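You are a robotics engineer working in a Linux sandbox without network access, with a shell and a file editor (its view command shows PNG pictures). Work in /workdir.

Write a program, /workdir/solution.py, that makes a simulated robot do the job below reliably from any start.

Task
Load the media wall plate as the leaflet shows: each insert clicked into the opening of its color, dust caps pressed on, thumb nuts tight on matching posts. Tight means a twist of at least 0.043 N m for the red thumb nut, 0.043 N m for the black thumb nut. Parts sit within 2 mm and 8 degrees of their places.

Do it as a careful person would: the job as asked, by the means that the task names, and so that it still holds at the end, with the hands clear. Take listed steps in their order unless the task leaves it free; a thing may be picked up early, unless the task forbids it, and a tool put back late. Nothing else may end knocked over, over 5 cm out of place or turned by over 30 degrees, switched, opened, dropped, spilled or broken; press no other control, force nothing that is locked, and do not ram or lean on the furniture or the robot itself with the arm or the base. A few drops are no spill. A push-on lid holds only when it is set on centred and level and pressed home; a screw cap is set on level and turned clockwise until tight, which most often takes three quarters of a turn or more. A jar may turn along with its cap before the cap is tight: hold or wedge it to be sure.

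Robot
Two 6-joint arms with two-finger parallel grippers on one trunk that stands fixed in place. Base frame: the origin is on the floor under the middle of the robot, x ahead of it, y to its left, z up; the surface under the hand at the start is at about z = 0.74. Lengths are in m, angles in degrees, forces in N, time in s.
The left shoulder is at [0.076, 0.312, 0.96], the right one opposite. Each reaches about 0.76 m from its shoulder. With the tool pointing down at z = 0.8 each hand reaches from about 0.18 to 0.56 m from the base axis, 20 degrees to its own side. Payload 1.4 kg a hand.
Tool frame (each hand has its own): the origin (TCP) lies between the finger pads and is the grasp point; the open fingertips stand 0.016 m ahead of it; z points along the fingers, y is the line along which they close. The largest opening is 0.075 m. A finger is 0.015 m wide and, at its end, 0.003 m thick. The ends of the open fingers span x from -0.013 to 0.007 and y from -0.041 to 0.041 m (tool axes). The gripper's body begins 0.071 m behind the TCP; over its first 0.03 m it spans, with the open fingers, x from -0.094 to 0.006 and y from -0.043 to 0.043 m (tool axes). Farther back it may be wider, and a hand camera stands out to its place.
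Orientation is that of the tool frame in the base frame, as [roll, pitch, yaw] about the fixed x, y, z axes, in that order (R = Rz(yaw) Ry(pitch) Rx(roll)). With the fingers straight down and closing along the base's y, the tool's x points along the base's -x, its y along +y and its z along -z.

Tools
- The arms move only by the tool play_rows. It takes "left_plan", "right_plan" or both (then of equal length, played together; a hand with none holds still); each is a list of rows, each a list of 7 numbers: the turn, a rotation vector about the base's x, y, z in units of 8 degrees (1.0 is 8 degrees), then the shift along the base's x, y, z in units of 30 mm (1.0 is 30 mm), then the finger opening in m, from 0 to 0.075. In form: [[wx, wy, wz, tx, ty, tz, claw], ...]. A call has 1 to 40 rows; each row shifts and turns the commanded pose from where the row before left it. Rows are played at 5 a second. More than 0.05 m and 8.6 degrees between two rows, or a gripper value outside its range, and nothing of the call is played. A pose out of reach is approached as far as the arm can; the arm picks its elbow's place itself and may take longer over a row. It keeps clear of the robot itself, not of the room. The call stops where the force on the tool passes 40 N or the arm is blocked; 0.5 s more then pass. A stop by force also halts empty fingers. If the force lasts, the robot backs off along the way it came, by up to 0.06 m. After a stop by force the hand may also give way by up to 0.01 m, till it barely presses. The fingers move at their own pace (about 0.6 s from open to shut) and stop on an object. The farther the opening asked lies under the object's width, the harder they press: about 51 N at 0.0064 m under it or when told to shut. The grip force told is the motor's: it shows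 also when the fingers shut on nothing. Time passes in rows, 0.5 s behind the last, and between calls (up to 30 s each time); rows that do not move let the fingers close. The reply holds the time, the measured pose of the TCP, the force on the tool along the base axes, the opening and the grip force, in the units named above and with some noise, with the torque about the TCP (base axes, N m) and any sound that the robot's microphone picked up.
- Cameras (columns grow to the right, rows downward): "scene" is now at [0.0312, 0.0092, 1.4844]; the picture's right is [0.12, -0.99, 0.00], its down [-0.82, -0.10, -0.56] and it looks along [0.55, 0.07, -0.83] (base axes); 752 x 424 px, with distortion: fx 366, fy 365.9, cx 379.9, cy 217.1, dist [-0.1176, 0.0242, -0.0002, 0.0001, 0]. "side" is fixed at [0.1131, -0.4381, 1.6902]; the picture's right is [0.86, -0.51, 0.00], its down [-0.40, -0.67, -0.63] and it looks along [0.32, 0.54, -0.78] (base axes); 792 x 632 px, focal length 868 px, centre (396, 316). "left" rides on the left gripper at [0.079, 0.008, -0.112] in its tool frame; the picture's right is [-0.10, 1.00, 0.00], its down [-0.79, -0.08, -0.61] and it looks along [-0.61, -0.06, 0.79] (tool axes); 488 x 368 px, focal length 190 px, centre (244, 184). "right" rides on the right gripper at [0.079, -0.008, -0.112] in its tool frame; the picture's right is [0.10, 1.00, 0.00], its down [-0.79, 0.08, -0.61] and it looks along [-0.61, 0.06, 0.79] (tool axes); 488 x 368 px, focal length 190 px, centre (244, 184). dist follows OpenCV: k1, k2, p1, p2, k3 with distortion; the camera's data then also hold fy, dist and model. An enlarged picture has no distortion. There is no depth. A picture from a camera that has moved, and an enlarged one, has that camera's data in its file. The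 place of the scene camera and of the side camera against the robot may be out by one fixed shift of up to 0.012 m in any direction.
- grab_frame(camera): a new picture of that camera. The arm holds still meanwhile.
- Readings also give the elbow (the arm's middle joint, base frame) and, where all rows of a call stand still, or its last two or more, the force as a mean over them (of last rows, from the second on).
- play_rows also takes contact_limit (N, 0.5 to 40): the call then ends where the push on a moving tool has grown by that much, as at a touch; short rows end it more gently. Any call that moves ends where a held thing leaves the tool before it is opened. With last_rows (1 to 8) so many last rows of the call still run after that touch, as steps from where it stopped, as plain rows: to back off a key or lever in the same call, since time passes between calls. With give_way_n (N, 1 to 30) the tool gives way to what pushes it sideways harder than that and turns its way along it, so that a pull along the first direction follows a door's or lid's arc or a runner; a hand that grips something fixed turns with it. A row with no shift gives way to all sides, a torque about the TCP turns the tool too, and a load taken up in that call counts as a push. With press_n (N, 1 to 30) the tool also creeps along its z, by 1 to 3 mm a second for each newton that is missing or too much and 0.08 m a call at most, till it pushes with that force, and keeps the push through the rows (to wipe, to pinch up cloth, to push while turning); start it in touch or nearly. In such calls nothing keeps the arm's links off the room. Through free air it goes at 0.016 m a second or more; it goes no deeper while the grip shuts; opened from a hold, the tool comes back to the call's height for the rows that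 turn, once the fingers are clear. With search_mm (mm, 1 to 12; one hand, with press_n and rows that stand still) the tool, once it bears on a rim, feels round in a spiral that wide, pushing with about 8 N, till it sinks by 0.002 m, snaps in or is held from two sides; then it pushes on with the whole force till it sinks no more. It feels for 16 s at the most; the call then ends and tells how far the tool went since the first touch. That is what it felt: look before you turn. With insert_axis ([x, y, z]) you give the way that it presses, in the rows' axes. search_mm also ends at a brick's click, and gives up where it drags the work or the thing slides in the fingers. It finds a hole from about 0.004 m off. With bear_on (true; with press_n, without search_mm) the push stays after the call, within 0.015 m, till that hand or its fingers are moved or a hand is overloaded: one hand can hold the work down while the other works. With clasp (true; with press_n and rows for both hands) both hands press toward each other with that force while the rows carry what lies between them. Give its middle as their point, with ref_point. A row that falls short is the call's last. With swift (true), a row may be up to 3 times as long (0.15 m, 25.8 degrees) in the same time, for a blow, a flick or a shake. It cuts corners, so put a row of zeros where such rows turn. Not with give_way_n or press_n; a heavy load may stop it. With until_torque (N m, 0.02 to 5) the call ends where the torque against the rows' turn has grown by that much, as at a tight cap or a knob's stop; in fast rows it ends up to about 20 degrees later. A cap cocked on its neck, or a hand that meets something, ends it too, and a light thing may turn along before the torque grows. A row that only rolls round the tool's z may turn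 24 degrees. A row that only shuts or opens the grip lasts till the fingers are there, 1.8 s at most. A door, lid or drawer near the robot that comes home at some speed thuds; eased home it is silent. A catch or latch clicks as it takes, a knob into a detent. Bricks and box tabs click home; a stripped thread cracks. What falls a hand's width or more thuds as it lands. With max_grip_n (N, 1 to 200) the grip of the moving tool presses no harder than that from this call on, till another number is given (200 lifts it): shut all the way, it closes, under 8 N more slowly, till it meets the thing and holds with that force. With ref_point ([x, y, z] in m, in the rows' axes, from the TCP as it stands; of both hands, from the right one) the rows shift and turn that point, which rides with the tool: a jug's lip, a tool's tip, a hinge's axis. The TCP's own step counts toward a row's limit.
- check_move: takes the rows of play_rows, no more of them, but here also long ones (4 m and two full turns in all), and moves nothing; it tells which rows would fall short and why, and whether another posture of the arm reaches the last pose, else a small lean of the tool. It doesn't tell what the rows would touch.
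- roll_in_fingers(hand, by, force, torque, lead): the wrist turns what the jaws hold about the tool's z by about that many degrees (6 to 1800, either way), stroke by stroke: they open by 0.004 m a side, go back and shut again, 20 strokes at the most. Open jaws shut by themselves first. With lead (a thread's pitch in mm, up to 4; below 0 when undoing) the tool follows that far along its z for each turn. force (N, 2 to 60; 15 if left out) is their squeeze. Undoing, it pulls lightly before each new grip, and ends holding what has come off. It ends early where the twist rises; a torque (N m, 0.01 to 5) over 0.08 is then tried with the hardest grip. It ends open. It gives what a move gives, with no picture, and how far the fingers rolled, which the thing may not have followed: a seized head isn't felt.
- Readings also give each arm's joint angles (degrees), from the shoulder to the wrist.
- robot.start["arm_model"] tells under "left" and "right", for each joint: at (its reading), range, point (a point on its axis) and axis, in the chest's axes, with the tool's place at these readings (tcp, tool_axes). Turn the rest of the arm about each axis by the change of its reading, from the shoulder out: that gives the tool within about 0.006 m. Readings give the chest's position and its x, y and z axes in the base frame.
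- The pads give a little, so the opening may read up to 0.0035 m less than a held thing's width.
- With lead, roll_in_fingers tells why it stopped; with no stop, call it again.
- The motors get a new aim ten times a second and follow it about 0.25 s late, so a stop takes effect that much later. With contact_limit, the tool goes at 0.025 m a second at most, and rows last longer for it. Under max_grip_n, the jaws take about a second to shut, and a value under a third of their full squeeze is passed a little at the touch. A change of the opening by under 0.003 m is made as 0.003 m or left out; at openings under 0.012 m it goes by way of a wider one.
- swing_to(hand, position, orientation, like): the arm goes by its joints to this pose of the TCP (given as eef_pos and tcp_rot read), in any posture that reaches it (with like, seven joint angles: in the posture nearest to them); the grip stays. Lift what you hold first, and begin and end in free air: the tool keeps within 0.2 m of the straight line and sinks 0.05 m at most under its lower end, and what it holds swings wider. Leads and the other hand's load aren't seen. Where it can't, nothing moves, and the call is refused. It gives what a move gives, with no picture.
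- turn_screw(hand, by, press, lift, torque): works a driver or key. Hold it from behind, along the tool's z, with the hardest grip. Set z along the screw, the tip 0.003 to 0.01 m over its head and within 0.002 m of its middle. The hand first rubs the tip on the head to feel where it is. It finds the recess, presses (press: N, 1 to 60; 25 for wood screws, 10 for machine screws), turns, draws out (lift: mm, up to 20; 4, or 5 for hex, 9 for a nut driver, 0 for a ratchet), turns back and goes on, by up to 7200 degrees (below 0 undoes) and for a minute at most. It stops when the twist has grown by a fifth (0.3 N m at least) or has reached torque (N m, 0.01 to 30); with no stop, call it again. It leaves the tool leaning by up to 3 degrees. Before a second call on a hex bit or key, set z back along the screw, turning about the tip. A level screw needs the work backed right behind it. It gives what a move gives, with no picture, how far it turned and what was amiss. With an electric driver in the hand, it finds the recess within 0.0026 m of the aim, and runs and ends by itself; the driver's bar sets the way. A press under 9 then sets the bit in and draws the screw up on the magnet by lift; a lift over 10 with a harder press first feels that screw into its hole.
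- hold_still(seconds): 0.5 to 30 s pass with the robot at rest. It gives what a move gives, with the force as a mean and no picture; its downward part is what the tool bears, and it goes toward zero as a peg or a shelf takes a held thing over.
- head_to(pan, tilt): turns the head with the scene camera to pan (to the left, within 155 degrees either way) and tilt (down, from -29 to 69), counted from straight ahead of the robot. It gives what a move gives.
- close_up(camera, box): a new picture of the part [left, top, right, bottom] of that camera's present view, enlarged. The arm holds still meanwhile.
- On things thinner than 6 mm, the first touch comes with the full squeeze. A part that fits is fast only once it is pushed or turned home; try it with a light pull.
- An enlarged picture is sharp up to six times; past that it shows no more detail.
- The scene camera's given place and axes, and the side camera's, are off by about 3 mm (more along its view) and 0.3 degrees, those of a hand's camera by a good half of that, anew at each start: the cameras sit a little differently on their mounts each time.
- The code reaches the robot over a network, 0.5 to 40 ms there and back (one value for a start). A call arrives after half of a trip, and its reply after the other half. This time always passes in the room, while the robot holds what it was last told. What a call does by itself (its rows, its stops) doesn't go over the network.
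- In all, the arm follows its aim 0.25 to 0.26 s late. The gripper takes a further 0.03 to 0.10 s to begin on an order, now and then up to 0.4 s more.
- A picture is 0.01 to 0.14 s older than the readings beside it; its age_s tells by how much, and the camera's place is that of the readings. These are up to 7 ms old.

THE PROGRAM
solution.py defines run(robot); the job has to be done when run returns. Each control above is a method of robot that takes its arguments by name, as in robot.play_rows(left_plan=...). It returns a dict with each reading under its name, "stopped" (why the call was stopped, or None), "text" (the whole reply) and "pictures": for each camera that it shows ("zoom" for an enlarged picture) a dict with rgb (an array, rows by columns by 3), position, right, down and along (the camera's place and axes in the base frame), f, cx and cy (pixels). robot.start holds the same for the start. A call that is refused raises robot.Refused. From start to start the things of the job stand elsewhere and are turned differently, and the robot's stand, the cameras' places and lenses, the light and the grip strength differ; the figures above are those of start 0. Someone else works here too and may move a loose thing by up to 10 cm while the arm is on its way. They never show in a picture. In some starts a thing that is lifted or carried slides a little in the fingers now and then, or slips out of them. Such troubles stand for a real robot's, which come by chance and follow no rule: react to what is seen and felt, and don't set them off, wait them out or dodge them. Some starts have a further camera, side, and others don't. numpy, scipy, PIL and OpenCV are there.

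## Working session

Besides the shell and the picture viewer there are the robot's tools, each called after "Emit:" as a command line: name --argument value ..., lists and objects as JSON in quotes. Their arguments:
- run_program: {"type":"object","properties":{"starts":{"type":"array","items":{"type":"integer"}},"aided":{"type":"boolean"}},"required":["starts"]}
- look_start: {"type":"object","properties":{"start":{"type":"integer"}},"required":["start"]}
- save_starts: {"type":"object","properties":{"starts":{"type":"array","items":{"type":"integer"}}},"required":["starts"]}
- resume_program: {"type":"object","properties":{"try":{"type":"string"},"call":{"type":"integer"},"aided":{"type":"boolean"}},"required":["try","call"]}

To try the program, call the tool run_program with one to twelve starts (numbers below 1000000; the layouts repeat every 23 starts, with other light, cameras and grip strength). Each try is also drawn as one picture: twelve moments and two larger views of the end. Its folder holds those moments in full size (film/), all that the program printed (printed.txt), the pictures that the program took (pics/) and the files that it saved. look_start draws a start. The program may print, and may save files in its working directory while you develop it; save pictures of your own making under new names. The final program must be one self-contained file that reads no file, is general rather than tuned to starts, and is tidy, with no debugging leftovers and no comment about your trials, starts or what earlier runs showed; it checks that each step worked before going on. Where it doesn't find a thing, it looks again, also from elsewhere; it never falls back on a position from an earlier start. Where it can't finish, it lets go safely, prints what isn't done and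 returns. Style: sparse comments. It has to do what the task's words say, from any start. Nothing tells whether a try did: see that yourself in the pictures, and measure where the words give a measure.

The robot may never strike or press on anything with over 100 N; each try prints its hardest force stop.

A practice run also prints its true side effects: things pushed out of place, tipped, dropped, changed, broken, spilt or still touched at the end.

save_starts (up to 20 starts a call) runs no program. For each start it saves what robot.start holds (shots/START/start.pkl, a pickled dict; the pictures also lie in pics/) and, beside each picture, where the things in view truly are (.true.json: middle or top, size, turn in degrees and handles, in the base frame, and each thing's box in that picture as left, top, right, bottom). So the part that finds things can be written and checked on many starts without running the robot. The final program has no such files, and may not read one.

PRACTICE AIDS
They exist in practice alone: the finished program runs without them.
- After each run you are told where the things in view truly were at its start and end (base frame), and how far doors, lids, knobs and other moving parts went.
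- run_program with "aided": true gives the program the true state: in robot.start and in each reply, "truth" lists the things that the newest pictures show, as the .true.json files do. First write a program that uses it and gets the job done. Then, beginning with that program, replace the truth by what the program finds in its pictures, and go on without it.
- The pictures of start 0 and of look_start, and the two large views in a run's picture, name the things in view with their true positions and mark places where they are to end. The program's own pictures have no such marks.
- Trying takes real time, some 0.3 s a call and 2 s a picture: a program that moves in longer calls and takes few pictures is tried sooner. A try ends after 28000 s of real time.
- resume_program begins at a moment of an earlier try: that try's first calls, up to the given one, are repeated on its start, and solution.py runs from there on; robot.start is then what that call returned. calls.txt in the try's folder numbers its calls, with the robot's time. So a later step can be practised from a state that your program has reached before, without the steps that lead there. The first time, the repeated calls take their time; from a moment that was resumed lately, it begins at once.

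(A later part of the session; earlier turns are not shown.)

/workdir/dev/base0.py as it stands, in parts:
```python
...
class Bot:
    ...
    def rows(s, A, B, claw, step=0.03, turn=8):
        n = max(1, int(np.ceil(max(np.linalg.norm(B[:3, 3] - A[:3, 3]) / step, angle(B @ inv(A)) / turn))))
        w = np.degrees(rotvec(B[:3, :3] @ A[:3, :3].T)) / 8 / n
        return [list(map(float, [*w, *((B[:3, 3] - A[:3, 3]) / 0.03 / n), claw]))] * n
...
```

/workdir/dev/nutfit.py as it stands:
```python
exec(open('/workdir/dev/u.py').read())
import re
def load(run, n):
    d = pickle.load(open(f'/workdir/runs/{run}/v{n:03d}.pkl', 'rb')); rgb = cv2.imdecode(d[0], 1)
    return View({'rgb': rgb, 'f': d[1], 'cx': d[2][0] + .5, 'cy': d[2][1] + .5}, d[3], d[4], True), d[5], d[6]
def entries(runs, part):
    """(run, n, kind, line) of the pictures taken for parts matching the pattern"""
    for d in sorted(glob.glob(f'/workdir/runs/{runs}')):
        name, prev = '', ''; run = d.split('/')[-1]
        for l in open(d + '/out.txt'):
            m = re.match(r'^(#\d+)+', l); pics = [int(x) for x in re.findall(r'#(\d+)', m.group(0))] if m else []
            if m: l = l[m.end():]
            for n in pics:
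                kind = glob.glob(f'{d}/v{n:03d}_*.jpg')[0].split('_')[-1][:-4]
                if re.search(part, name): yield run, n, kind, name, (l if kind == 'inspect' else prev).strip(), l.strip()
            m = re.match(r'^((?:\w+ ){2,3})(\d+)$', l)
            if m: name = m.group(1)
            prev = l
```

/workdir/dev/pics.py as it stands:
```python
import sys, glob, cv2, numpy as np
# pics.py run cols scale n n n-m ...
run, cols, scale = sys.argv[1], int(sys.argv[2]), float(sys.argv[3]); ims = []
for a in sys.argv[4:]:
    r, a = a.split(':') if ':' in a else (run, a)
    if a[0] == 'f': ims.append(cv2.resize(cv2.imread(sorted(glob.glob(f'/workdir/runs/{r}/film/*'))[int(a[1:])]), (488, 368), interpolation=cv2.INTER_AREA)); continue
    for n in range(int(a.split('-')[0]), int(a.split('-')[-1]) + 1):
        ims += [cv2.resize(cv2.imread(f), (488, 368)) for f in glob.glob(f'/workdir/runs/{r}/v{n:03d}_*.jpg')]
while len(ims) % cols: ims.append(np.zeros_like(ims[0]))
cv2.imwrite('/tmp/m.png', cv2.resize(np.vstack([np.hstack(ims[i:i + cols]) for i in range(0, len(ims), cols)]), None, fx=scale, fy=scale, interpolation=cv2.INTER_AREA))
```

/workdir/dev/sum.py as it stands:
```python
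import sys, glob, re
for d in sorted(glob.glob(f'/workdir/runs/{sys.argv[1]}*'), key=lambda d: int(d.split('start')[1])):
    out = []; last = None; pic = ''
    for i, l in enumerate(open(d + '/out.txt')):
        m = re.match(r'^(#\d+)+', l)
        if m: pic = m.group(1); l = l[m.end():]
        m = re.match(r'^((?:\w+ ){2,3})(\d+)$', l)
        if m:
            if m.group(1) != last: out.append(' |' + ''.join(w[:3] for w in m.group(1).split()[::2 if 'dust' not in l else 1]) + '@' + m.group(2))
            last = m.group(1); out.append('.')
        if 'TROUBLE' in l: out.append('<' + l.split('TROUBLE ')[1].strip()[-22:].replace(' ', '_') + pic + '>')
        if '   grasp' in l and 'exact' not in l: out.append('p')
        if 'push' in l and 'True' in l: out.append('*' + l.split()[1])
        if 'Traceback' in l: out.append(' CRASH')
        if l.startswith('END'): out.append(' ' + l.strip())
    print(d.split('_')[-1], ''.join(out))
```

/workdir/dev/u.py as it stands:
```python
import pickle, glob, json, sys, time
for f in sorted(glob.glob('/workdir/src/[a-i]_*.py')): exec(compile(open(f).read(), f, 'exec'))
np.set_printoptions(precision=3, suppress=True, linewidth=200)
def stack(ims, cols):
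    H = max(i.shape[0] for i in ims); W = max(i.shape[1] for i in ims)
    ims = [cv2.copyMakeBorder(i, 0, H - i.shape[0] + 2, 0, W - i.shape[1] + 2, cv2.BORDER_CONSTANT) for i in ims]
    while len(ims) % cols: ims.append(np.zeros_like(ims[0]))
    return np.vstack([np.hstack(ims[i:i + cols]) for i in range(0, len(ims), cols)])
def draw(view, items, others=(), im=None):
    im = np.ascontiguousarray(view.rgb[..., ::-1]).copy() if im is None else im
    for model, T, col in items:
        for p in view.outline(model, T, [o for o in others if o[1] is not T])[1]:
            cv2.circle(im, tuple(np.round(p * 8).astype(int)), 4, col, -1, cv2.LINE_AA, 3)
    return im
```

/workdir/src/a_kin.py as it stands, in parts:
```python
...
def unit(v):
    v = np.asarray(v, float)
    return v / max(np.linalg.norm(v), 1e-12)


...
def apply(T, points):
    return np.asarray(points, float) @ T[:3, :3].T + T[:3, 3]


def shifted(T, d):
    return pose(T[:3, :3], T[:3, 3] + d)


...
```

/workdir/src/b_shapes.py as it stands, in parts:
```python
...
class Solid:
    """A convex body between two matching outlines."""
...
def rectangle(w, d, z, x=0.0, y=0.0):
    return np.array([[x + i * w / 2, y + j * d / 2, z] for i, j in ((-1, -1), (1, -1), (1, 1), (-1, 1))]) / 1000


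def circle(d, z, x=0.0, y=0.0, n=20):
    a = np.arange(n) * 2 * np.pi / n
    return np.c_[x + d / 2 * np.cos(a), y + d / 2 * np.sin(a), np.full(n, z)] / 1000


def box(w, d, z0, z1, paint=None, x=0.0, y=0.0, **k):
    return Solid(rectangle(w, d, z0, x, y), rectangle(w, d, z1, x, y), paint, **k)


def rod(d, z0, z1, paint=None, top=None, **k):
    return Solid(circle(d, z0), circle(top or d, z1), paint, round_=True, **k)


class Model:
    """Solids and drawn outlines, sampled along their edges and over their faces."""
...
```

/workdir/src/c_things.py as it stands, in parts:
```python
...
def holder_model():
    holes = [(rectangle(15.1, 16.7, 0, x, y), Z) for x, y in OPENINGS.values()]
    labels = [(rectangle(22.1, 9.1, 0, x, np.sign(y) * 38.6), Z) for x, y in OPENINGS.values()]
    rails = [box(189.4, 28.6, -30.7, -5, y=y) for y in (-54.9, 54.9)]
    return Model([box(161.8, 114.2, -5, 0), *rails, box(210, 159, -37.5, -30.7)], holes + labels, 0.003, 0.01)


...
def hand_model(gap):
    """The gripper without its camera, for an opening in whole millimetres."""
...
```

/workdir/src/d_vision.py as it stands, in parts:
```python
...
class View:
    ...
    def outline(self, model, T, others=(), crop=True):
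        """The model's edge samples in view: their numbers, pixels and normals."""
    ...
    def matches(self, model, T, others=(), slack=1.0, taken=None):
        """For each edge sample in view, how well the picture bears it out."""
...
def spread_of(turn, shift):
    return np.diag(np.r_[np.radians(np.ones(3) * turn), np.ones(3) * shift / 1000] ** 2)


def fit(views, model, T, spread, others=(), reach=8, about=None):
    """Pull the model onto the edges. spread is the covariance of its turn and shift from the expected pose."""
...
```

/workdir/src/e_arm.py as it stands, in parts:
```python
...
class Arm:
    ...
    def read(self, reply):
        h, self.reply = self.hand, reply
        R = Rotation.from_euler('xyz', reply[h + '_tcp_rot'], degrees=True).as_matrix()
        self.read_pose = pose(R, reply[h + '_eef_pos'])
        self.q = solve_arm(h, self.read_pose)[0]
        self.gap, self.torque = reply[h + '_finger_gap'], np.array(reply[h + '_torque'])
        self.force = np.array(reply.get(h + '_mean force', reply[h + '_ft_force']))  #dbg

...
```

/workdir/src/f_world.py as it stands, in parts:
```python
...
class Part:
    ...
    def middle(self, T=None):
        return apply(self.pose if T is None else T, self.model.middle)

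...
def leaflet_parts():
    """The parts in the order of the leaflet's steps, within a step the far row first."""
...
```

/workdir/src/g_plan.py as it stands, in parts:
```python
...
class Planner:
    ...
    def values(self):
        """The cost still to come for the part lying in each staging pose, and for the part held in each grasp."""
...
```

```bash
cd /workdir
python3 dev/sum.py 021 | cut -c1-600; sed 's/^\(#[0-9]*\)*\(#[0-9]*\)/\2/' runs/021_start5/out.txt | sed -n '/REP 0/,$p' | grep -v "holder 0\|sight 0" | head -60 | sed 's/  */ /g; s/\[ /[/g; s/\. /.0 /g; s/ \]/]/g' | cut -c1-130
```

```text
start3  |blujac@64..<it_did_not_go_in#56>.<it_did_not_go_in#146>.*11 |whicou@1016..<it_did_not_go_in#372>.<it_did_not_go_in#423>.<it_did_not_go_in#480>.<s_now_the_measured_one#485>.<not_where_it_should_be#489>..<it_did_not_go_in#569>.<not_where_it_should_be#605> |redpos@2047....<it_did_not_go_in#746>.<_is_not_where_it_stood#824>..*17 END real 3807 cpu 279
start5  |blujac@66.<it_did_not_go_in#86>.<it_did_not_go_in#191>.<_is_not_where_it_stood#320>.<it_did_not_go_in#463>.<it_did_not_go_in#538>.<it_did_not_go_in#629>.<it_did_not_go_in#728> |whicou@2409..<s_now_the_measured_one#740>..<_is_not_where_it_stood#796>.<_is_not_where_it_stood#835>.<_is_not_where_it_stood#914>.<it_did_not_go_in#972>.<it_did_not_go_in#1030>.<it_did_not_go_in#1148> |redpos@3750.p.<s_now_the_measured_one#1197>.<_is_not_where_it_stood#1219>.<it_did_not_go_in#1293>.<s_now_the_measured_one#1325>.<_is_not_where_it_stood#1364>.<s_now_the_measured_one#1379>.<it_did_not_go_in#1448> 
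start6  |blujac@66.p.*11 |whicou@610..<it_did_not_go_in#232>.<it_did_not_go_in#278>.<it_did_not_go_in#327>.<it_did_not_go_in#379>.<it_did_not_go_in#473>.<it_did_not_go_in#583>.<it_did_not_go_in#672> |redpos@2123.p..<it_did_not_go_in#736>..*11 END real 3513 cpu 250
 REP 0 93
#10 align [-1.7 -1.6 0.0] over 3.9 [0.1 -0.3 0.5] [-0.6 0.1 1.6]
#12 align [-0.6 -0.8 0.0] over 2.0 [-0.0 0.1 0.3] [-1.6 -0.1 0.4]
#13 align [-0.4 -0.1 0.0] over 1.1 [-0.0 -0.0 1.] [2.0 -2.0 -0.5]
#15 over seat [-0.2 -0.1 1.4 -0.2 -0.6 7.9] [-3.6 1.3 2.3] true [-0.2 0.4 7.5] tilt 1
#17 align [-1.1 -0.2 0.0] over 0.9 [-0.4 0.2 0.0] [3.8 -2.6 -0.7]
#19 align [-1.0 0.2 0.0] over 0.7 [-0.4 -0.0 0.4] [0.0 -2.1 -1.1]
#20 align [1.1 -0.2 0.0] over 6.0 [0.5 0.0 -1.5] [1.3 -0.4 -0.6]
#21 align [0.9 0.2 0.0] over 5.7 [0.4 -0.0 -1.1] [1.9 -2.5 -0.3]
#22 align [-1.1 0.0 0.0] over 5.4 [-0.0 -0.6 0.6] [1.2 0.1 -0.5]
#23 align [-0.3 0.2 0.0] over 1.5 [-0.2 -0.3 0.4] [1.3 -1.5 -0.5]
#25 over seat [-0.2 -0.2 0.8 -0.2 -0.5 8.1] [-3.4 2.4 2.2] true [-0.2 0.4 7.5] tilt 1
#27 align [1.7 2.3 0.0] over 1.9 [0.6 0.3 0.2] [0.5 -0.8 2.1]
#29 align [-1.2 -0.2 0.0] over 0.8 [-0.4 -0.1 0.3] [2.1 -1.3 -1.2]
#30 align [1.1 -1.4 0.0] over 2.4 [0.2 -0.4 0.2] [2.1 -1.3 -0.7]
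#31 align [-1.0 -0.1 0.0] over 2.2 [-0.2 0.0 0.1] [1.0 -1.0 -0.5]
#32 align [-0.1 -1.0 0.0] over 3.1 [0.1 0.1 -1.1] [0.1 0.0 -0.5]
#33 align [0.2 -0.7 0.0] over 3.8 [0.2 0.2 -1.1] [-0.3 0.2 -0.5]
#35 over seat [0.1 0.6 -0.9 0.6 1.6 9.2] [-3.9 2.0 4.4] true [1.0 2.3 8.5] tilt 2
#37 align [0.3 -0.9 0.0] over 1.5 [0.3 0.0 -0.3] [1.9 -1.0 -0.5]
#39 align [-0.7 -0.2 0.0] over 1.7 [0.1 0.2 -0.1] [1.8 -0.8 0.2]
#40 align [0.6 0.8 0.0] over 2.1 [0.5 0.5 -0.4] [3.1 -2.0 -0.6]
#41 align [0.3 0.0 0.0] over 2.1 [0.4 0.3 -0.5] [-0.2 0.0 -0.7]
#43 over seat [0.3 0.5 -0.8 -0.1 -0.3 7.3] [-3.1 2.0 4.0] true [0.7 -0.7 7.5] tilt 1
 DONE 195
#45 over seat [0.1 0.6 -0.8 -0.1 -0.4 6.6] [-1.0 -0.2 6.7] true [0.7 -0.7 6.5] tilt 1
 REP 1 198
#48 align [0.4 0.8 0.0] over 3.5 [0.1 -0.3 0.8] [0.9 -0.2 -1.2]
#50 align [-0.3 -0.2 0.0] over 3.7 [-0.1 -0.4 0.3] [0.3 0.0 -1.0]
#52 over seat [-1.1 -0.1 -0.3 -0.2 -0.9 7.9] [-3.7 1.1 4.1] true [-0.2 0.4 7.5] tilt 1
#54 align [-0.5 0.0 0.0] over -0.3 [0.2 0.3 0.3] [2.6 -1.8 -0.5]
#56 align [-0.8 0.1 0.0] over -0.1 [-0.1 0.2 0.6] [1.8 -1.5 -0.6]
#57 align [-1.0 0.1 0.0] over 0.3 [0.1 0.5 -0.1] [3.5 -2.3 -0.2]
#58 align [-1.1 0.2 0.0] over 0.8 [0.3 0.3 0.6] [2.9 -2.3 -0.3]
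#59 align [0.2 1.3 0.0] over 5.6 [1.2 0.6 -0.7] [4.3 -1.6 -0.5]
#60 align [0.3 0.1 0.0] over 6.0 [1.2 -0.1 0.5] [1.2 -0.6 -0.2]
#62 over seat [1.1 0.4 0.1 1.0 2.3 9.1] [-2.7 0.3 4.4] true [1.0 3.2 8.5] tilt 3
#64 align [0.1 -1.2 0.0] over 3.8 [0.6 0.4 -0.9] [-2.0 0.8 0.7]
#66 align [0.4 -0.1 0.0] over 4.9 [0.7 0.7 -1.2] [-0.6 0.3 0.5]
#68 over seat [-0.4 0.9 -0.9 -0.1 -0.7 8.4] [-0.9 -0.6 1.9] true [0.8 0.3 8.5] tilt 1
#70 align [-0.9 0.1 0.0] over 0.2 [-0.4 0.0 1.2] [2.6 -2.4 -0.5]
#72 align [-1.0 0.2 0.0] over 0.5 [-0.4 -0.1 1.0] [1.5 -2.2 -0.4]
#73 align [-0.5 0.4 0.0] over 2.0 [-0.2 -0.1 0.6] [1.7 -0.5 -0.5]
#75 over seat [0.1 -0.0 0.5 -0.1 -0.4 7.9] [1.2 -1.6 2.9] true [-0.2 0.4 7.5] tilt 1
#77 align [-0.1 0.1 0.0] over 4.0 [-0.4 0.5 -0.0] [-1.0 0.4 0.5]
#79 over seat [-1.2 0.5 0.2 -0.1 -0.5 8.2] [-1.1 -0.2 2.5] true [0.8 0.3 8.5] tilt 0
#81 align [-1.1 0.1 0.0] over 0.2 [-0.5 -0.2 1.3] [1.7 -1.7 -1.0]
#83 align [-1.1 0.2 0.0] over 0.6 [-0.1 0.4 -0.1] [1.2 -1.2 -0.9]
#84 align [0.2 -0.2 0.0] over 5.0 [0.7 0.1 -0.6] [3.3 -2.1 -0.6]
#86 over seat [0.4 0.6 -0.2 -0.1 -0.5 8.0] [-0.9 1.1 2.9] true [0.7 -0.7 7.5] tilt 2
 TROUBLE it did not go in
 put [-0.3 -0.1 -0.4 0.4 1.5 -0.6] [0.6 0.0 2.3]
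blue data jack 323
survey holder [542.2 -26.9 780.0] boards [538.9 -268.1] [536.8 197.1] leaflet True
 register 0 0.61 [0.9 0.8 0.3 -3.1 7.2 1.1]
#88 inspect [181, 181, 31, 23, 23, 7, -23, -45] 181 [-2.1 0.4 -177.5 -0.4 9.4 -0.5] err [0.0 -9.3 -1.0] tilt 1/0
 grasp left -90/30/0 w 16.6 spare 5 cost 0.26 exact 
#91 gripped [-0.6 -0.1 0.3 0.0 0.2 0.2] gap 16.1 of 16.6 [0.1 -0.3 0.8]
#92 to 5/31/1 [0.6 0.0 0.8] True
 REP 0 360
```

```bash
cd /workdir && for s in 3 5 6; do grep -h -A3 "SEARCH" runs/021_start$s/out.txt | grep "SEARCH\|over seat" | sed 's/^\(#[0-9]*\)*//' | sed 's/  */ /g; s/\[ /[/g; s/\. /.0 /g; s/ \]/]/g' | cut -c1-250; done | head -30
python3 - <<'EOF'
import re,glob,numpy as np
for s in (3,5,6):
    name='';rows={};last=''
    for l in open(f'/workdir/runs/021_start{s}/out.txt'):
        l=re.sub(r'^(#\d+)+','',l)
        m=re.match(r'^((?:\w+ ){2,3})(\d+)$', l)
        if m: name=m.group(1)
        if l.startswith('   to') and 'True' in l: key=name+l.split()[1].split('/')[1][:1]
        if l.startswith('   align'): last=l
        if l.startswith('   over seat') and last:
            v=np.array(l.split('[')[1].split(']')[0].split(),float); a=np.array(last.split('[')[1].split(']')[0].split(),float); last=''
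            t=np.array(l.split('true [')[1].split(']')[0].split(),float)
            rows.setdefault(key,[]).append([*a[:2],*v[3:],*t])
    for k,r in rows.items():
        r=np.array(r); z=r[:,7]
        print(s,k,len(r))
        for lo,hi in ((-2,6.9),(6.9,8.2),(8.2,10),(10,17.5),(17.5,30)):
            m=(z>lo)&(z<=hi)
            if m.any(): print('    z',lo,hi,m.sum(),'seen',r[m,2:5].mean(0).round(1),r[m,2:5].std(0).round(1),'true',r[m,5:].mean(0).round(1),r[m,5:].std(0).round(1))
EOF
```

```text
 SEARCH (0, 0, 0) 783.8 ['the left tool went since the first touch: [-0.0003, 0.0005, 0.0]']
 over seat [3.7 -0.1 -0.1 2.5 6.8 9.5] [-1.0 0.3 6.4] true [2.0 7.0 9.5] tilt 5
 SEARCH (0.003, 0, 0) 822.7 ['the left tool went since the first touch: [0.0001, 0.0005, -0.0002]']
 over seat [6.4 -0.3 2.4 3.3 2.7 9.8] [-1.2 0.1 5.6] true [3.0 2.0 9.5] tilt 8
 SEARCH (0, -0.003, 0) 859.0 ['the left tool went since the first touch: [0.0001, 0.0004, -0.0003]']
 over seat [10.8 -2.0 2.5 9.7 18.5 10.3] [-1.7 0.1 5.7] true [10.0 17.0 10.5] tilt 12
 SEARCH (0, 0.003, 0) 896.1 ['the left tool went since the first touch: [-0.0003, 0.0, -0.0007]']
 over seat [3.8 0.7 2.2 -0.5 3.4 8.8] [-1.4 -0.2 6.5] true [-0.0 4.0 8.5] tilt 6
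 SEARCH (0, 0, 0) 920.5 ['the left tool went since the first touch: [0.0003, -0.0005, -0.0023]']
 over seat [0.1 -0.9 0.8 0.0 -0.1 4.4] [-2.6 0.4 5.7] true [0.8 0.2 4.5] tilt 1
 SEARCH (0.003, 0, 0) 972.6 ['the left tool went since the first touch: [-0.0001, -0.0004, -0.001]']
 over seat [-0.0 -0.8 1.1 -0.0 0.1 3.9] [-3.4 2.9 5.8] true [0.8 0.2 3.5] tilt 1
 SEARCH (0, -0.003, 0) 1025.5 ['the left tool went since the first touch: [-0.0002, -0.0004, -0.001]']
 over seat [-1.1 -0.8 -1.4 0.1 0.2 3.4] [-1.7 1.6 5.8] true [-0.3 -0.7 3.5] tilt 2
 SEARCH (0, 0.003, 0) 1078.3 ['the left tool went since the first touch: [-0.0007, 0.0016, -0.0008]']
 over seat [1.5 3.4 -1.2 0.4 -0.5 3.5] [-4.5 -0.3 5.5] true [-6.3 -11.2 3.5] tilt 4
 SEARCH (0, 0, 0) 450.0 ['the left tool went since the first touch: [-0.0011, 0.0014, -0.0005]']
 over seat [-5.0 0.8 -0.4 -0.1 -4.6 8.9] [-1.1 -0.0 5.7] true [0.1 5.2 8.5] tilt 7
 SEARCH (0.003, 0, 0) 491.2 ['the left tool went since the first touch: [0.0005, 0.0013, 0.0]']
 over seat [-5.5 -0.2 1.2 -1.6 -2.5 9.8] [-1.1 0.3 5.8] true [2.1 3.2 9.5] tilt 7
 SEARCH (0, -0.003, 0) 527.9 ['the left tool went since the first touch: [0.0, 0.0007, 0.0001]']
 over seat [-4.9 -0.7 2.3 -1.7 -3.7 9.8] [-2.4 0.4 6.6] true [2.1 4.2 9.5] tilt 7
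 SEARCH (0, 0.003, 0) 568.1 ['the left tool went since the first touch: [-0.0001, -0.0003, -0.0007]']
 over seat [-3.5 -0.7 -0.5 0.3 -3.9 8.9] [-0.8 0.1 6.5] true [0.1 4.2 8.5] tilt 5
3 blue data jack 3 38
    z -2 6.9 1 seen [-0.1  0.   6.8] [0. 0. 0.] true [0.  0.  6.5] [0. 0. 0.]
    z 6.9 8.2 14 seen [-0.   0.   7.7] [0.1 0.3 0.4] true [ 0.  -0.   7.5] [0.  0.2 0. ]
    z 8.2 10 21 seen [0.1 0.3 8.9] [1.3 2.5 0.5] true [0.9 2.  8.7] [0.8 1.8 0.4]
    z 10 17.5 2 seen [ 4.   7.4 10.9] [ 5.6 11.1  0.6] true [ 6.  10.5 11. ] [4.  6.5 0.5]
3 white coax coupler 6 35
    z -2 6.9 1 seen [-0.9  0.2  6.6] [0. 0. 0.] true [0. 0. 6.] [0. 0. 0.]
    z 6.9 8.2 4 seen [-1.  -0.6  8.3] [0.9 0.5 0.1] true [0.  0.8 8. ] [0.7 0.4 0. ]
    z 8.2 10 24 seen [0.4 0.  8.9] [0.5 1.1 0.3] true [-1.2  2.8  9. ] [0.6 1.9 0.2]
    z 10 17.5 5 seen [-0.4  0.3 13.8] [0.9 1.2 1.2] true [ 0.8  1.  13.4] [1.  0.6 1.4]
    z 17.5 30 1 seen [-0.2 -4.4 18.9] [0. 0. 0.] true [ 1.  4. 19.] [0. 0. 0.]
3 red speaker post 6 41
    z -2 6.9 10 seen [-0.4 -0.8  6. ] [0.3 1.8 1.5] true [-0.1 -0.5  5.1] [0.  0.4 1. ]
    z 6.9 8.2 5 seen [-0.8  1.3  7.6] [0.9 2.1 0.2] true [ 0.1 -0.6  7.5] [0.4 0.3 0. ]
    z 8.2 10 12 seen [-0.8  0.1  8.6] [0.7 0.8 0.3] true [0.4 0.  8.8] [0.6 1.4 0.4]
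    z 10 17.5 14 seen [ 0.4  1.2 14.5] [0.8 0.5 1.7] true [-0.6 -1.7 14.6] [0.8 0.6 1.6]
5 blue data jack 3 86
    z -2 6.9 6 seen [ 0.1 -0.   4.8] [0.1 0.2 1.5] true [-0.8 -1.8  4.7] [2.5 4.2 1.3]
    z 6.9 8.2 44 seen [0.  0.2 7.8] [0.1 0.4 0.2] true [-0.1  0.   7.5] [0.4 0.4 0. ]
    z 8.2 10 36 seen [-0.4 -0.4  8.7] [1.1 1.7 0.4] true [0.6 1.1 8.7] [1.  1.5 0.4]
5 white coax coupler 6 50
    z -2 6.9 4 seen [1.6 1.8 6.2] [2.2 1.5 1.1] true [-0.5 -0.4  4. ] [0.1 0.4 2.1]
    z 6.9 8.2 3 seen [-0.2  1.3  7.9] [0.4 0.4 0.3] true [-0.1  0.   7.7] [0.5 0.4 0.5]
    z 8.2 10 32 seen [-0.8  0.7  9.8] [1.8 1.8 1.7] true [0.2 1.9 9. ] [1.1 1.3 0.2]
    z 10 17.5 10 seen [ 0.7  0.7 12.9] [1.  0.8 1.5] true [-1.   0.4 12.9] [1.2 1.  1.6]
    z 17.5 30 1 seen [-2.2 -3.2 18.9] [0. 0. 0.] true [ 1.3  4.1 19. ] [0. 0. 0.]
5 red speaker post - 29
    z -2 6.9 2 seen [ 0.4 -0.4  3.7] [0.2 0.1 0.1] true [-0.3  0.   1.5] [0.4 0.6 0. ]
    z 6.9 8.2 3 seen [0.2 0.1 9.9] [0.1 0.4 0.2] true [-0.8 -0.   7.5] [0.1 0.5 0. ]
    z 8.2 10 12 seen [-0.6  0.5 11. ] [0.6 2.1 0.6] true [-1.4  0.7  9.2] [0.7 2.4 0.5]
    z 10 17.5 8 seen [-0.   0.8 15.2] [0.7 2.2 2. ] true [-0.9  0.8 13.1] [1.  2.3 1.9]
    z 17.5 30 4 seen [-2.   4.6 23.2] [1.6 0.4 0.1] true [-2.8  4.6 21.2] [1.6 0.9 0.4]
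6 blue data jack 3 20
    z -2 6.9 3 seen [0.  0.5 6.7] [0.  0.1 0.2] true [0.1 0.2 6.5] [0. 0. 0.]
    z 6.9 8.2 4 seen [0.1 0.6 7.4] [0.  0.4 0.4] true [0.1 0.2 7.5] [0. 0. 0.]
    z 8.2 10 13 seen [-0.8 -2.6  9.1] [0.6 1.  0.3] true [0.9 3.4 8.7] [0.7 0.8 0.4]
6 white coax coupler 6 70
    z -2 6.9 2 seen [-0.5  2.   5.2] [0.1 0.1 0.8] true [0.1 0.  5. ] [0. 0. 1.]
    z 6.9 8.2 11 seen [-0.   0.9  7.8] [0.7 0.7 0.3] true [-0.5  1.   8. ] [0.5 0.4 0. ]
    z 8.2 10 45 seen [ 0.5 -0.3  8.8] [0.9 0.9 0.4] true [-1.1  2.5  9.1] [1.  1.1 0.3]
    z 10 17.5 12 seen [-0.4  0.6 12.8] [0.9 1.4 1.8] true [ 0.2  0.9 12.6] [0.9 1.7 1.6]
6 red speaker post 5 7
    z 8.2 10 6 seen [ 0.5 -0.8  8.7] [0.5 0.9 1. ] true [-1.1  1.1  8.8] [0.4 0.9 0.5]
    z 10 17.5 1 seen [-0.1 -1.1 14.7] [0. 0. 0.] true [ 0.1  0.9 14.5] [0. 0. 0.]
6 red speaker post 6 17
    z -2 6.9 2 seen [ 0.1 -1.   7.1] [0.  0.4 0.2] true [0.  0.4 5.5] [0.  0.5 1. ]
    z 6.9 8.2 6 seen [0.1 0.4 7.6] [0.3 0.5 0.3] true [-0.3 -0.1  7.5] [0.5 0.  0. ]
    z 8.2 10 3 seen [ 0.3 -0.1  8.2] [0.6 0.5 0.2] true [-0.7 -0.1  8.5] [0.5 0.8 0. ]
    z 10 17.5 6 seen [-1.   0.7 14.8] [0.9 0.5 1.1] true [ 0.7 -1.1 14.5] [0.9 0.  0.8]
```

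```bash
cd /workdir
grep -n "over seat" runs/021_start6/out.txt | sed -n '30,32p' | cut -c1-120;  grep -n "over seat" runs/021_start5/out.txt | grep "true" | sed -n '150,152p' | cut -c1-120; python3 dev/pics.py 021_start6 3 1 230-232 021_start3:372 021_start5:1293 021_start6:736
```

```text
369:#208   over seat [ 0.2  0.7 -0.1  1.3 -0.7  8.9] [-2.  -1.1  1.4] true [-1.9  3.   9. ] tilt 1
380:#215   over seat [-0.2 -0.6 -0.7  0.9 -0.1  8.9] [-2.7 -1.6  2.8] true [-1.9  3.   9. ] tilt 2
397:#225   over seat [ 0.3 -0.8 -0.8  0.9 -0.7  8.7] [-0.8 -0.2  2.9] true [-1.9  3.   9. ] tilt 1
1845:#1087   over seat [-2.6  0.1  1.5 -2.2 -3.2 18.9] [-2.2  1.3  2.4] true [ 1.3  4.1 19. ] tilt 3
1854:#1093   over seat [ 1.1 -0.6 -0.2  1.5  0.2 11.5] [-0.9  1.5  1.1] true [-2.3  0.7 11. ] tilt 1
1865:#1100   over seat [ 0.7  0.1 -0.6  0.3  0.7  7.9] [-1.1  0.5  2.8] true [-0.4  0.4  8. ] tilt 0
```

View /tmp/m.png

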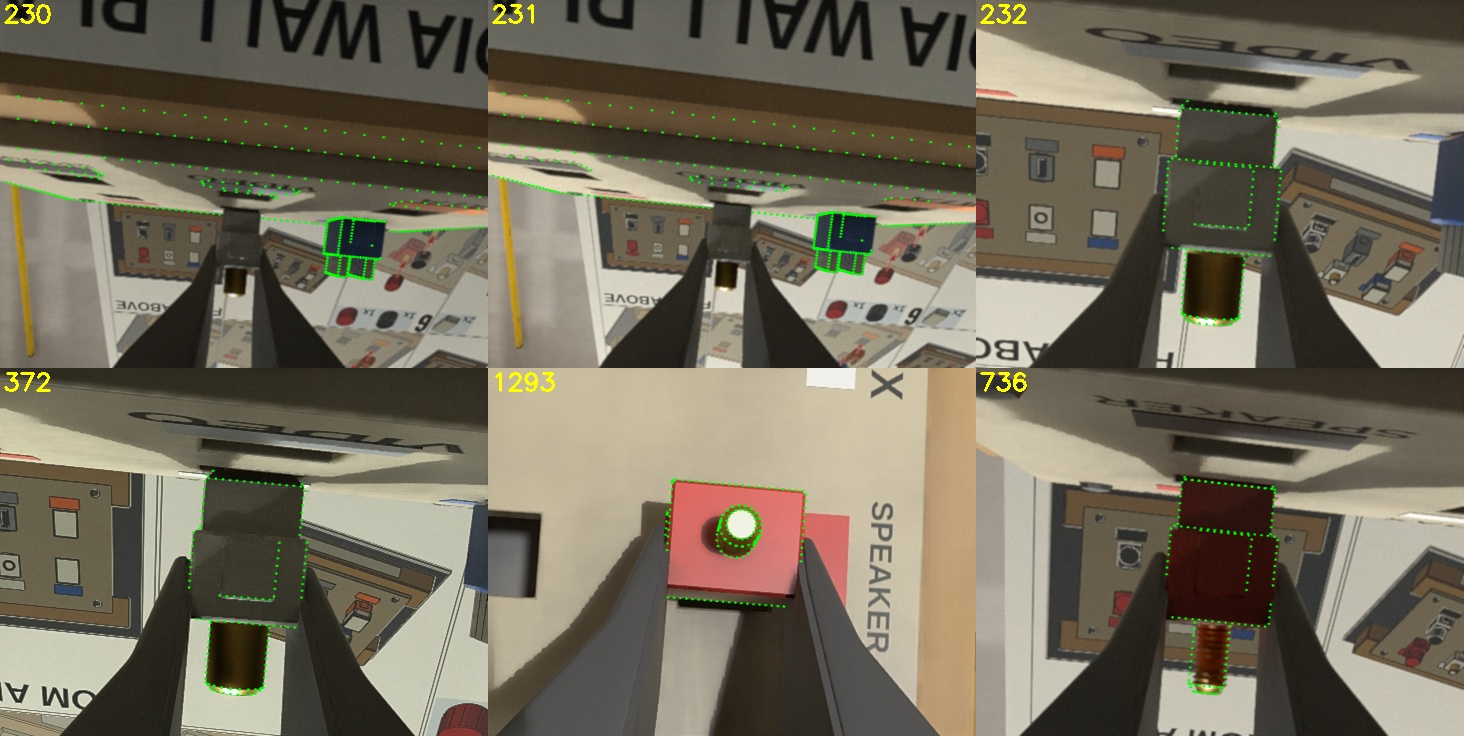

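```bash
cd /workdir && cat > dev/heldset.py <<'EOF'
exec(open('/workdir/dev/nutfit.py').read())
PARTS = {p.name: p for p in leaflet_parts()}
def heldset(runs):
    out = []
    for run, n, kind, name, prev, line in entries(runs, '.'):
        name = name.strip()
        if kind != 'sight' or not line.startswith('over seat') or 'true' not in line: continue
        if int(re.findall(r'\d+', '%d' % n)[0]) and not prev.startswith('sight'): continue
        d = pickle.load(open(f'/workdir/runs/{run}/v{n:03d}.pkl', 'rb')); T, holder, tool = d[5][0], d[6][0], d[6][-1]
        true = np.array(line.split('true [')[1].split(']')[0].split(), float) / 1000
        part = PARTS[name]
        homes = [p for p in leaflet_parts() if p.name == name]
        cs = [apply(holder @ (p.home[1] if p.home[0] is None else p.home[0].home[1] @ p.home[1]), p.model.middle) + holder[:3, :3] @ true for p in homes]
        c = min(cs, key=lambda c: np.linalg.norm(c - part.middle(T)))
        ray = unit(part.middle(T) - d[3][:3, 3]); err = part.middle(T) - c
        out.append(dict(run=run, n=n, name=name, T=T, c=c, tool=tool, holder=holder, elev=np.degrees(np.arcsin(-ray[2])), depth=err @ ray, side=np.linalg.norm(err - (err @ ray) * ray), z=true[2]))
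    return out
if __name__ == '__main__':
    S = heldset('019*') + heldset('021*'); pickle.dump(S, open('/tmp/held.pkl', 'wb'))
    groups = {}
    for s in S:
        if s['side'] < 0.0022: groups.setdefault((s['name'].split(' ', 1)[1] if 'coup' not in s['name'] else s['name'], int(s['elev'] // 30)), {}).setdefault(s['run'][2] + '_' + s['run'].split('start')[1], []).append(1000 * s['depth'])
    for k in sorted(groups): print(k, ' '.join('%s:%.1f±%.1f(%d)' % (r, np.median(v), np.std(v), len(v)) for r, v in groups[k].items()))
EOF
OMP_NUM_THREADS=1 python3 dev/heldset.py
```

```text
('cap', -1) 9_11:-2.1±1.7(10) 9_16:-2.9±0.4(5) 9_6:-3.9±0.3(3)
('cap', 0) 9_0:0.7±0.7(2) 9_11:-0.5±1.0(6) 9_16:0.2±0.3(2) 9_5:0.1±0.5(6) 9_6:-1.2±0.2(4)
('cap', 1) 9_3:7.6±0.1(2) 9_5:-0.9±0.1(2) 9_6:-1.0±0.4(6)
('cap', 2) 9_0:1.3±0.0(1) 9_3:6.7±0.0(1)
('data jack', 0) 9_0:0.3±0.4(26) 9_11:0.2±0.3(7) 9_16:0.5±0.5(2) 9_3:0.6±0.6(6) 9_5:0.0±0.4(8) 9_6:1.0±0.3(2) 1_3:-0.3±0.5(27) 1_5:-0.4±0.5(104) 1_6:-0.9±0.6(26)
('data jack', 1) 9_0:1.2±0.6(3) 9_16:0.1±0.2(2) 9_3:1.5±0.0(2) 9_6:-0.3±0.1(2) 1_3:0.1±0.3(18) 1_5:-0.5±0.0(1)
('grey video coupler', 0) 9_11:-1.0±0.3(5) 9_16:-0.4±0.9(8) 9_3:0.2±0.4(4) 9_5:0.7±0.3(2)
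('grey video coupler', 1) 9_0:0.3±0.4(4) 9_11:0.8±0.4(4) 9_6:-0.4±0.2(3)
('speaker post', -1) 9_0:0.2±0.8(5) 9_16:-0.1±1.6(3) 9_3:-0.9±1.5(7) 9_5:-2.6±0.0(1) 9_6:2.2±0.9(5) 1_3:-0.6±1.0(2)
('speaker post', 0) 9_0:-0.0±0.8(3) 9_16:2.5±1.4(2) 9_3:0.2±0.0(1) 9_6:0.5±0.4(7) 1_3:0.3±1.2(48) 1_6:0.1±0.9(29)
('speaker post', 1) 9_0:0.7±0.1(2) 9_11:1.0±0.5(3) 9_16:1.2±0.0(1) 9_3:0.8±0.0(2) 9_5:0.7±0.2(3) 9_6:0.9±0.0(1)
('speaker post', 2) 9_0:-1.9±0.3(5) 9_11:-2.0±0.2(4) 9_5:3.9±0.0(1) 9_6:-1.8±3.3(7) 1_5:-2.1±0.4(31)
('thumb nut', -1) 9_0:-4.2±0.6(23) 9_11:-3.7±0.5(18) 9_16:-3.4±0.3(5) 9_3:-4.5±1.4(7) 9_5:-3.3±0.0(1) 9_6:-3.4±0.4(11)
('thumb nut', 0) 9_0:-4.2±0.2(6) 9_11:-4.8±0.3(4) 9_16:-3.3±0.4(7) 9_3:-3.9±0.2(3) 9_5:-4.8±0.6(10) 9_6:-3.7±0.5(2)
('thumb nut', 2) 9_5:0.9±0.0(1)
('white coax coupler', -1) 9_0:-0.9±0.4(3) 9_3:-0.9±0.3(10) 9_6:-0.8±0.3(6) 1_3:-3.6±1.8(23) 1_5:-2.4±1.8(13) 1_6:-2.8±0.7(23)
('white coax coupler', 0) 9_11:0.1±0.0(1) 9_16:-0.2±1.2(4) 9_3:-0.4±1.0(4) 9_5:0.8±0.0(1) 9_6:0.9±1.4(6) 1_3:0.8±1.3(13) 1_5:-1.2±0.6(30) 1_6:-1.8±0.6(54)
('white coax coupler', 1) 9_0:0.3±0.0(1) 9_6:0.9±0.1(2)
('white coax coupler', 2) 9_11:-0.6±0.0(1) 9_5:0.2±0.5(2)
```

```bash
cd /workdir && cat > dev/tune3.py <<'EOF'
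exec(open('/workdir/dev/nutfit.py').read())
S = pickle.load(open('/tmp/held.pkl', 'rb')); rng = np.random.default_rng(1)
def insert(paint, h, w, d, nw, nd, nz, tw, td, t1, extras, outlines=()):
    nose = [box(nw, nd, -nz, 0, paint), Solid(rectangle(11.8, 13.4, -9), rectangle(nw, nd, -nz), paint)]
    return Model([box(w, d, 0, h, paint), box(tw, td, 0.3, t1, paint), *nose, *extras], outlines, step=0.0006, spots=0.01)
B = dict(w=16.6, d=20.6, nw=14.6, nd=16.2, nz=7.5, tw=8.5, td=21.6, t1=9.2)
def coax(h, r, lo, hi, c, **b): return insert('white', h, **b, extras=[rod(r, -lo + 1, -9, 'brass'), rod(c, -lo, -lo + 1, 'brass', r), rod(r, h, hi - 1, 'brass'), rod(r, hi - 1, hi, 'brass', c)])
def post(h, r, lo, s, hi, c, **b): return insert('red', h, **b, extras=[rod(r, -lo + 1, -9, 'brass'), rod(8.5, -lo, -lo + 1, 'brass', r), rod(s, h, hi - 1.2, 'brass'), rod(s, hi - 1.2, hi, 'brass', c)])
def nut(d, b, c0, r, r0, r1, c1, t, h):
    return Model([rod(b, 0, c0, 'red', d), rod(d, c0, c1, 'red'), rod(r, r0, r1, 'red', edges='outline'), rod(d, c1, h, 'red', t, edges='outline'), rod(6.7, -0.3, 0, 'hole', edges=False)], [(circle(6.7, -0.3), -Z)], step=0.0006, spots=0.01)
def cap(w, d, h, t, iw, idp):
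    a, b = (w - iw) / 2, (d - idp) / 2
    walls = [box(a, d, 0, t, 'white', x=x) for x in (-(w - a) / 2, (w - a) / 2)] + [box(iw, b, 0, t, 'white', y=y) for y in (-(d - b) / 2, (d - b) / 2)]
    return Model([box(w, d, t, h, 'white'), *walls], step=0.0006, spots=0.01)
CASES = {'coax': (coax, dict(B, h=13, r=9.4, lo=19, hi=25, c=7.6)), 'post': (post, dict(B, h=14, r=10.6, lo=21, s=5.9, hi=26, c=4.2)),
         'nut': (nut, dict(d=15.3, b=13.6, c0=1, r=16.2, r0=3, r1=13.5, c1=14.8, t=12, h=16)), 'cap': (cap, dict(w=18.4, d=23.2, h=11.5, t=8, iw=14.2, idp=19.2))}
def observations(key, model):
    groups = {}
    for s in S:
        if key in s['name'] and s['side'] < 0.0018 and abs(s['depth']) < 0.006: groups.setdefault((s['run'], s['name'], int(s['elev'] // 30)), []).append(s)
    obs = []
    for g in groups.values():
        for i in rng.permutation(len(g))[:2]:
            s = g[i]; view, _, _ = load(s['run'], s['n']); c = apply(s['T'], model.middle); ray = unit(c - view.eye)
            depth = np.median([t['depth'] for t in g])
            obs.append([view, shifted(s['T'], -ray * (depth + s['depth']) / 2), [(holder_model_, s['holder']), (hand_model(16), s['tool'])], ray, s])
    return obs
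holder_model_ = holder_model()
def refit(o, m, depth_sd):
    sp = spread_of(1.5, 1); sp[3:, 3:] += (depth_sd ** 2 - 1) * 1e-6 * np.outer(o[3], o[3])
    return fit([o[0]], m, o[1], sp, o[2], 4)
def report(obs, m):
    e = {}
    for o in obs: T = o[1]; T2 = refit([o[0], refit(o, m, 5), *o[2:]], m, 5); e.setdefault(int(o[4]['elev'] // 30), []).append(1000 * (apply(T2, m.middle) - apply(T, m.middle)) @ o[3])
    print('   depth error', {k: '%.1f±%.1f(%d)' % (np.mean(v), np.std(v), len(v)) for k, v in sorted(e.items())}, flush=True)
for key in sys.argv[1:]:
    build, d = CASES[key]; m = build(**d); obs = observations(key, m); report(obs, m)
    for step in (0.4, 0.2, 0.1, 0.1):
        m = build(**d)
        for o in obs: o[1] = refit(o, m, 0.03)
        def score(d):
            m = build(**d); return np.mean([o[0].matches(m, o[1], o[2], 1.2).sum() / max(len(o[0].outline(m, o[1], o[2])[0]), 1) for o in obs])
        best = score(d)
        for k in d:
            for delta in (step, -step):
                e = dict(d); e[k] += delta; s = score(e)
                if s > best + 3e-4: best, d = s, e; break
        print(key, round(best, 3), {k: round(v, 2) for k, v in d.items()}, flush=True)
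    report(obs, build(**d))
EOF
export OMP_NUM_THREADS=1; (timeout 560 python3 dev/tune3.py nut cap coax > /tmp/t1.txt 2>&1 &  timeout 560 python3 dev/tune3.py post > /tmp/t2.txt 2>&1; wait); cat /tmp/t1.txt /tmp/t2.txt
```

```text
   depth error {-1: '-0.8±0.7(19)', 0: '-1.0±0.9(12)', 2: '2.8±0.0(1)'}
nut 0.385 {'d': 15.3, 'b': 13.6, 'c0': 1, 'r': 16.2, 'r0': 3, 'r1': 13.9, 'c1': 14.8, 't': 11.6, 'h': 16}
nut 0.391 {'d': 15.1, 'b': 13.6, 'c0': 0.8, 'r': 16.2, 'r0': 3, 'r1': 13.9, 'c1': 14.8, 't': 11.6, 'h': 16}
nut 0.412 {'d': 15.0, 'b': 13.7, 'c0': 0.8, 'r': 16.2, 'r0': 2.9, 'r1': 14.0, 'c1': 14.9, 't': 11.6, 'h': 16}
nut 0.426 {'d': 14.9, 'b': 13.7, 'c0': 0.8, 'r': 16.1, 'r0': 2.9, 'r1': 14.0, 'c1': 14.9, 't': 11.6, 'h': 16}
   depth error {-1: '-0.1±0.5(19)', 0: '0.3±0.8(12)', 2: '-0.9±0.0(1)'}
   depth error {-1: '-3.2±0.7(6)', 0: '-0.4±0.9(10)', 1: '-1.0±0.2(4)', 2: '1.3±0.0(1)'}
cap 0.584 {'w': 18.4, 'd': 23.2, 'h': 11.5, 't': 8, 'iw': 14.2, 'idp': 18.8}
cap 0.589 {'w': 18.4, 'd': 23.2, 'h': 11.5, 't': 8, 'iw': 14.0, 'idp': 18.8}
cap 0.59 {'w': 18.4, 'd': 23.2, 'h': 11.5, 't': 8, 'iw': 14.0, 'idp': 18.8}
cap 0.594 {'w': 18.4, 'd': 23.2, 'h': 11.5, 't': 8, 'iw': 14.0, 'idp': 18.8}
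   depth error {-1: '-2.9±1.2(6)', 0: '-0.3±0.7(10)', 1: '-1.1±0.3(4)', 2: '1.2±0.0(1)'}
   depth error {-1: '-1.9±1.1(12)', 0: '-0.3±0.8(14)', 1: '0.7±0.3(3)', 2: '0.4±0.3(3)'}
coax 0.556 {'w': 16.6, 'd': 20.6, 'nw': 14.6, 'nd': 16.6, 'nz': 7.5, 'tw': 8.1, 'td': 21.6, 't1': 9.2, 'h': 13, 'r': 9.4, 'lo': 19, 'hi': 25, 'c': 7.6}
coax 0.568 {'w': 16.6, 'd': 20.6, 'nw': 14.6, 'nd': 16.6, 'nz': 7.5, 'tw': 7.9, 'td': 21.6, 't1': 9.2, 'h': 13, 'r': 9.2, 'lo': 19.2, 'hi': 25, 'c': 7.6}
coax 0.585 {'w': 16.6, 'd': 20.6, 'nw': 14.6, 'nd': 16.7, 'nz': 7.6, 'tw': 7.9, 'td': 21.6, 't1': 9.2, 'h': 13.1, 'r': 9.2, 'lo': 19.2, 'hi': 25, 'c': 7.7}
coax 0.588 {'w': 16.6, 'd': 20.6, 'nw': 14.6, 'nd': 16.7, 'nz': 7.6, 'tw': 7.9, 'td': 21.6, 't1': 9.2, 'h': 13.1, 'r': 9.2, 'lo': 19.2, 'hi': 25, 'c': 7.7}
   depth error {-1: '-0.9±0.8(12)', 0: '-0.2±0.8(14)', 1: '0.7±0.3(3)', 2: '-0.6±0.6(3)'}
   depth error {-1: '0.1±1.9(12)', 0: '0.4±1.2(13)', 1: '0.7±0.4(12)', 2: '-1.5±1.7(12)'}
post 0.556 {'w': 17.0, 'd': 20.6, 'nw': 14.6, 'nd': 16.2, 'nz': 7.5, 'tw': 8.1, 'td': 21.6, 't1': 9.2, 'h': 14, 'r': 10.2, 'lo': 21, 's': 5.9, 'hi': 26, 'c': 4.2}
post 0.575 {'w': 16.8, 'd': 20.6, 'nw': 14.4, 'nd': 16.2, 'nz': 7.5, 'tw': 7.9, 'td': 21.4, 't1': 9.2, 'h': 14, 'r': 10.2, 'lo': 21, 's': 5.9, 'hi': 26, 'c': 4.2}
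post 0.585 {'w': 16.8, 'd': 20.6, 'nw': 14.4, 'nd': 16.1, 'nz': 7.5, 'tw': 7.8, 'td': 21.4, 't1': 9.2, 'h': 14, 'r': 10.2, 'lo': 21, 's': 5.9, 'hi': 25.9, 'c': 4.2}
post 0.585 {'w': 16.8, 'd': 20.6, 'nw': 14.4, 'nd': 16.1, 'nz': 7.5, 'tw': 7.7, 'td': 21.4, 't1': 9.2, 'h': 14, 'r': 10.2, 'lo': 21, 's': 5.8, 'hi': 25.9, 'c': 4.2}
   depth error {-1: '0.2±1.6(12)', 0: '-0.2±1.0(13)', 1: '0.2±0.4(12)', 2: '-0.6±1.7(12)'}
```

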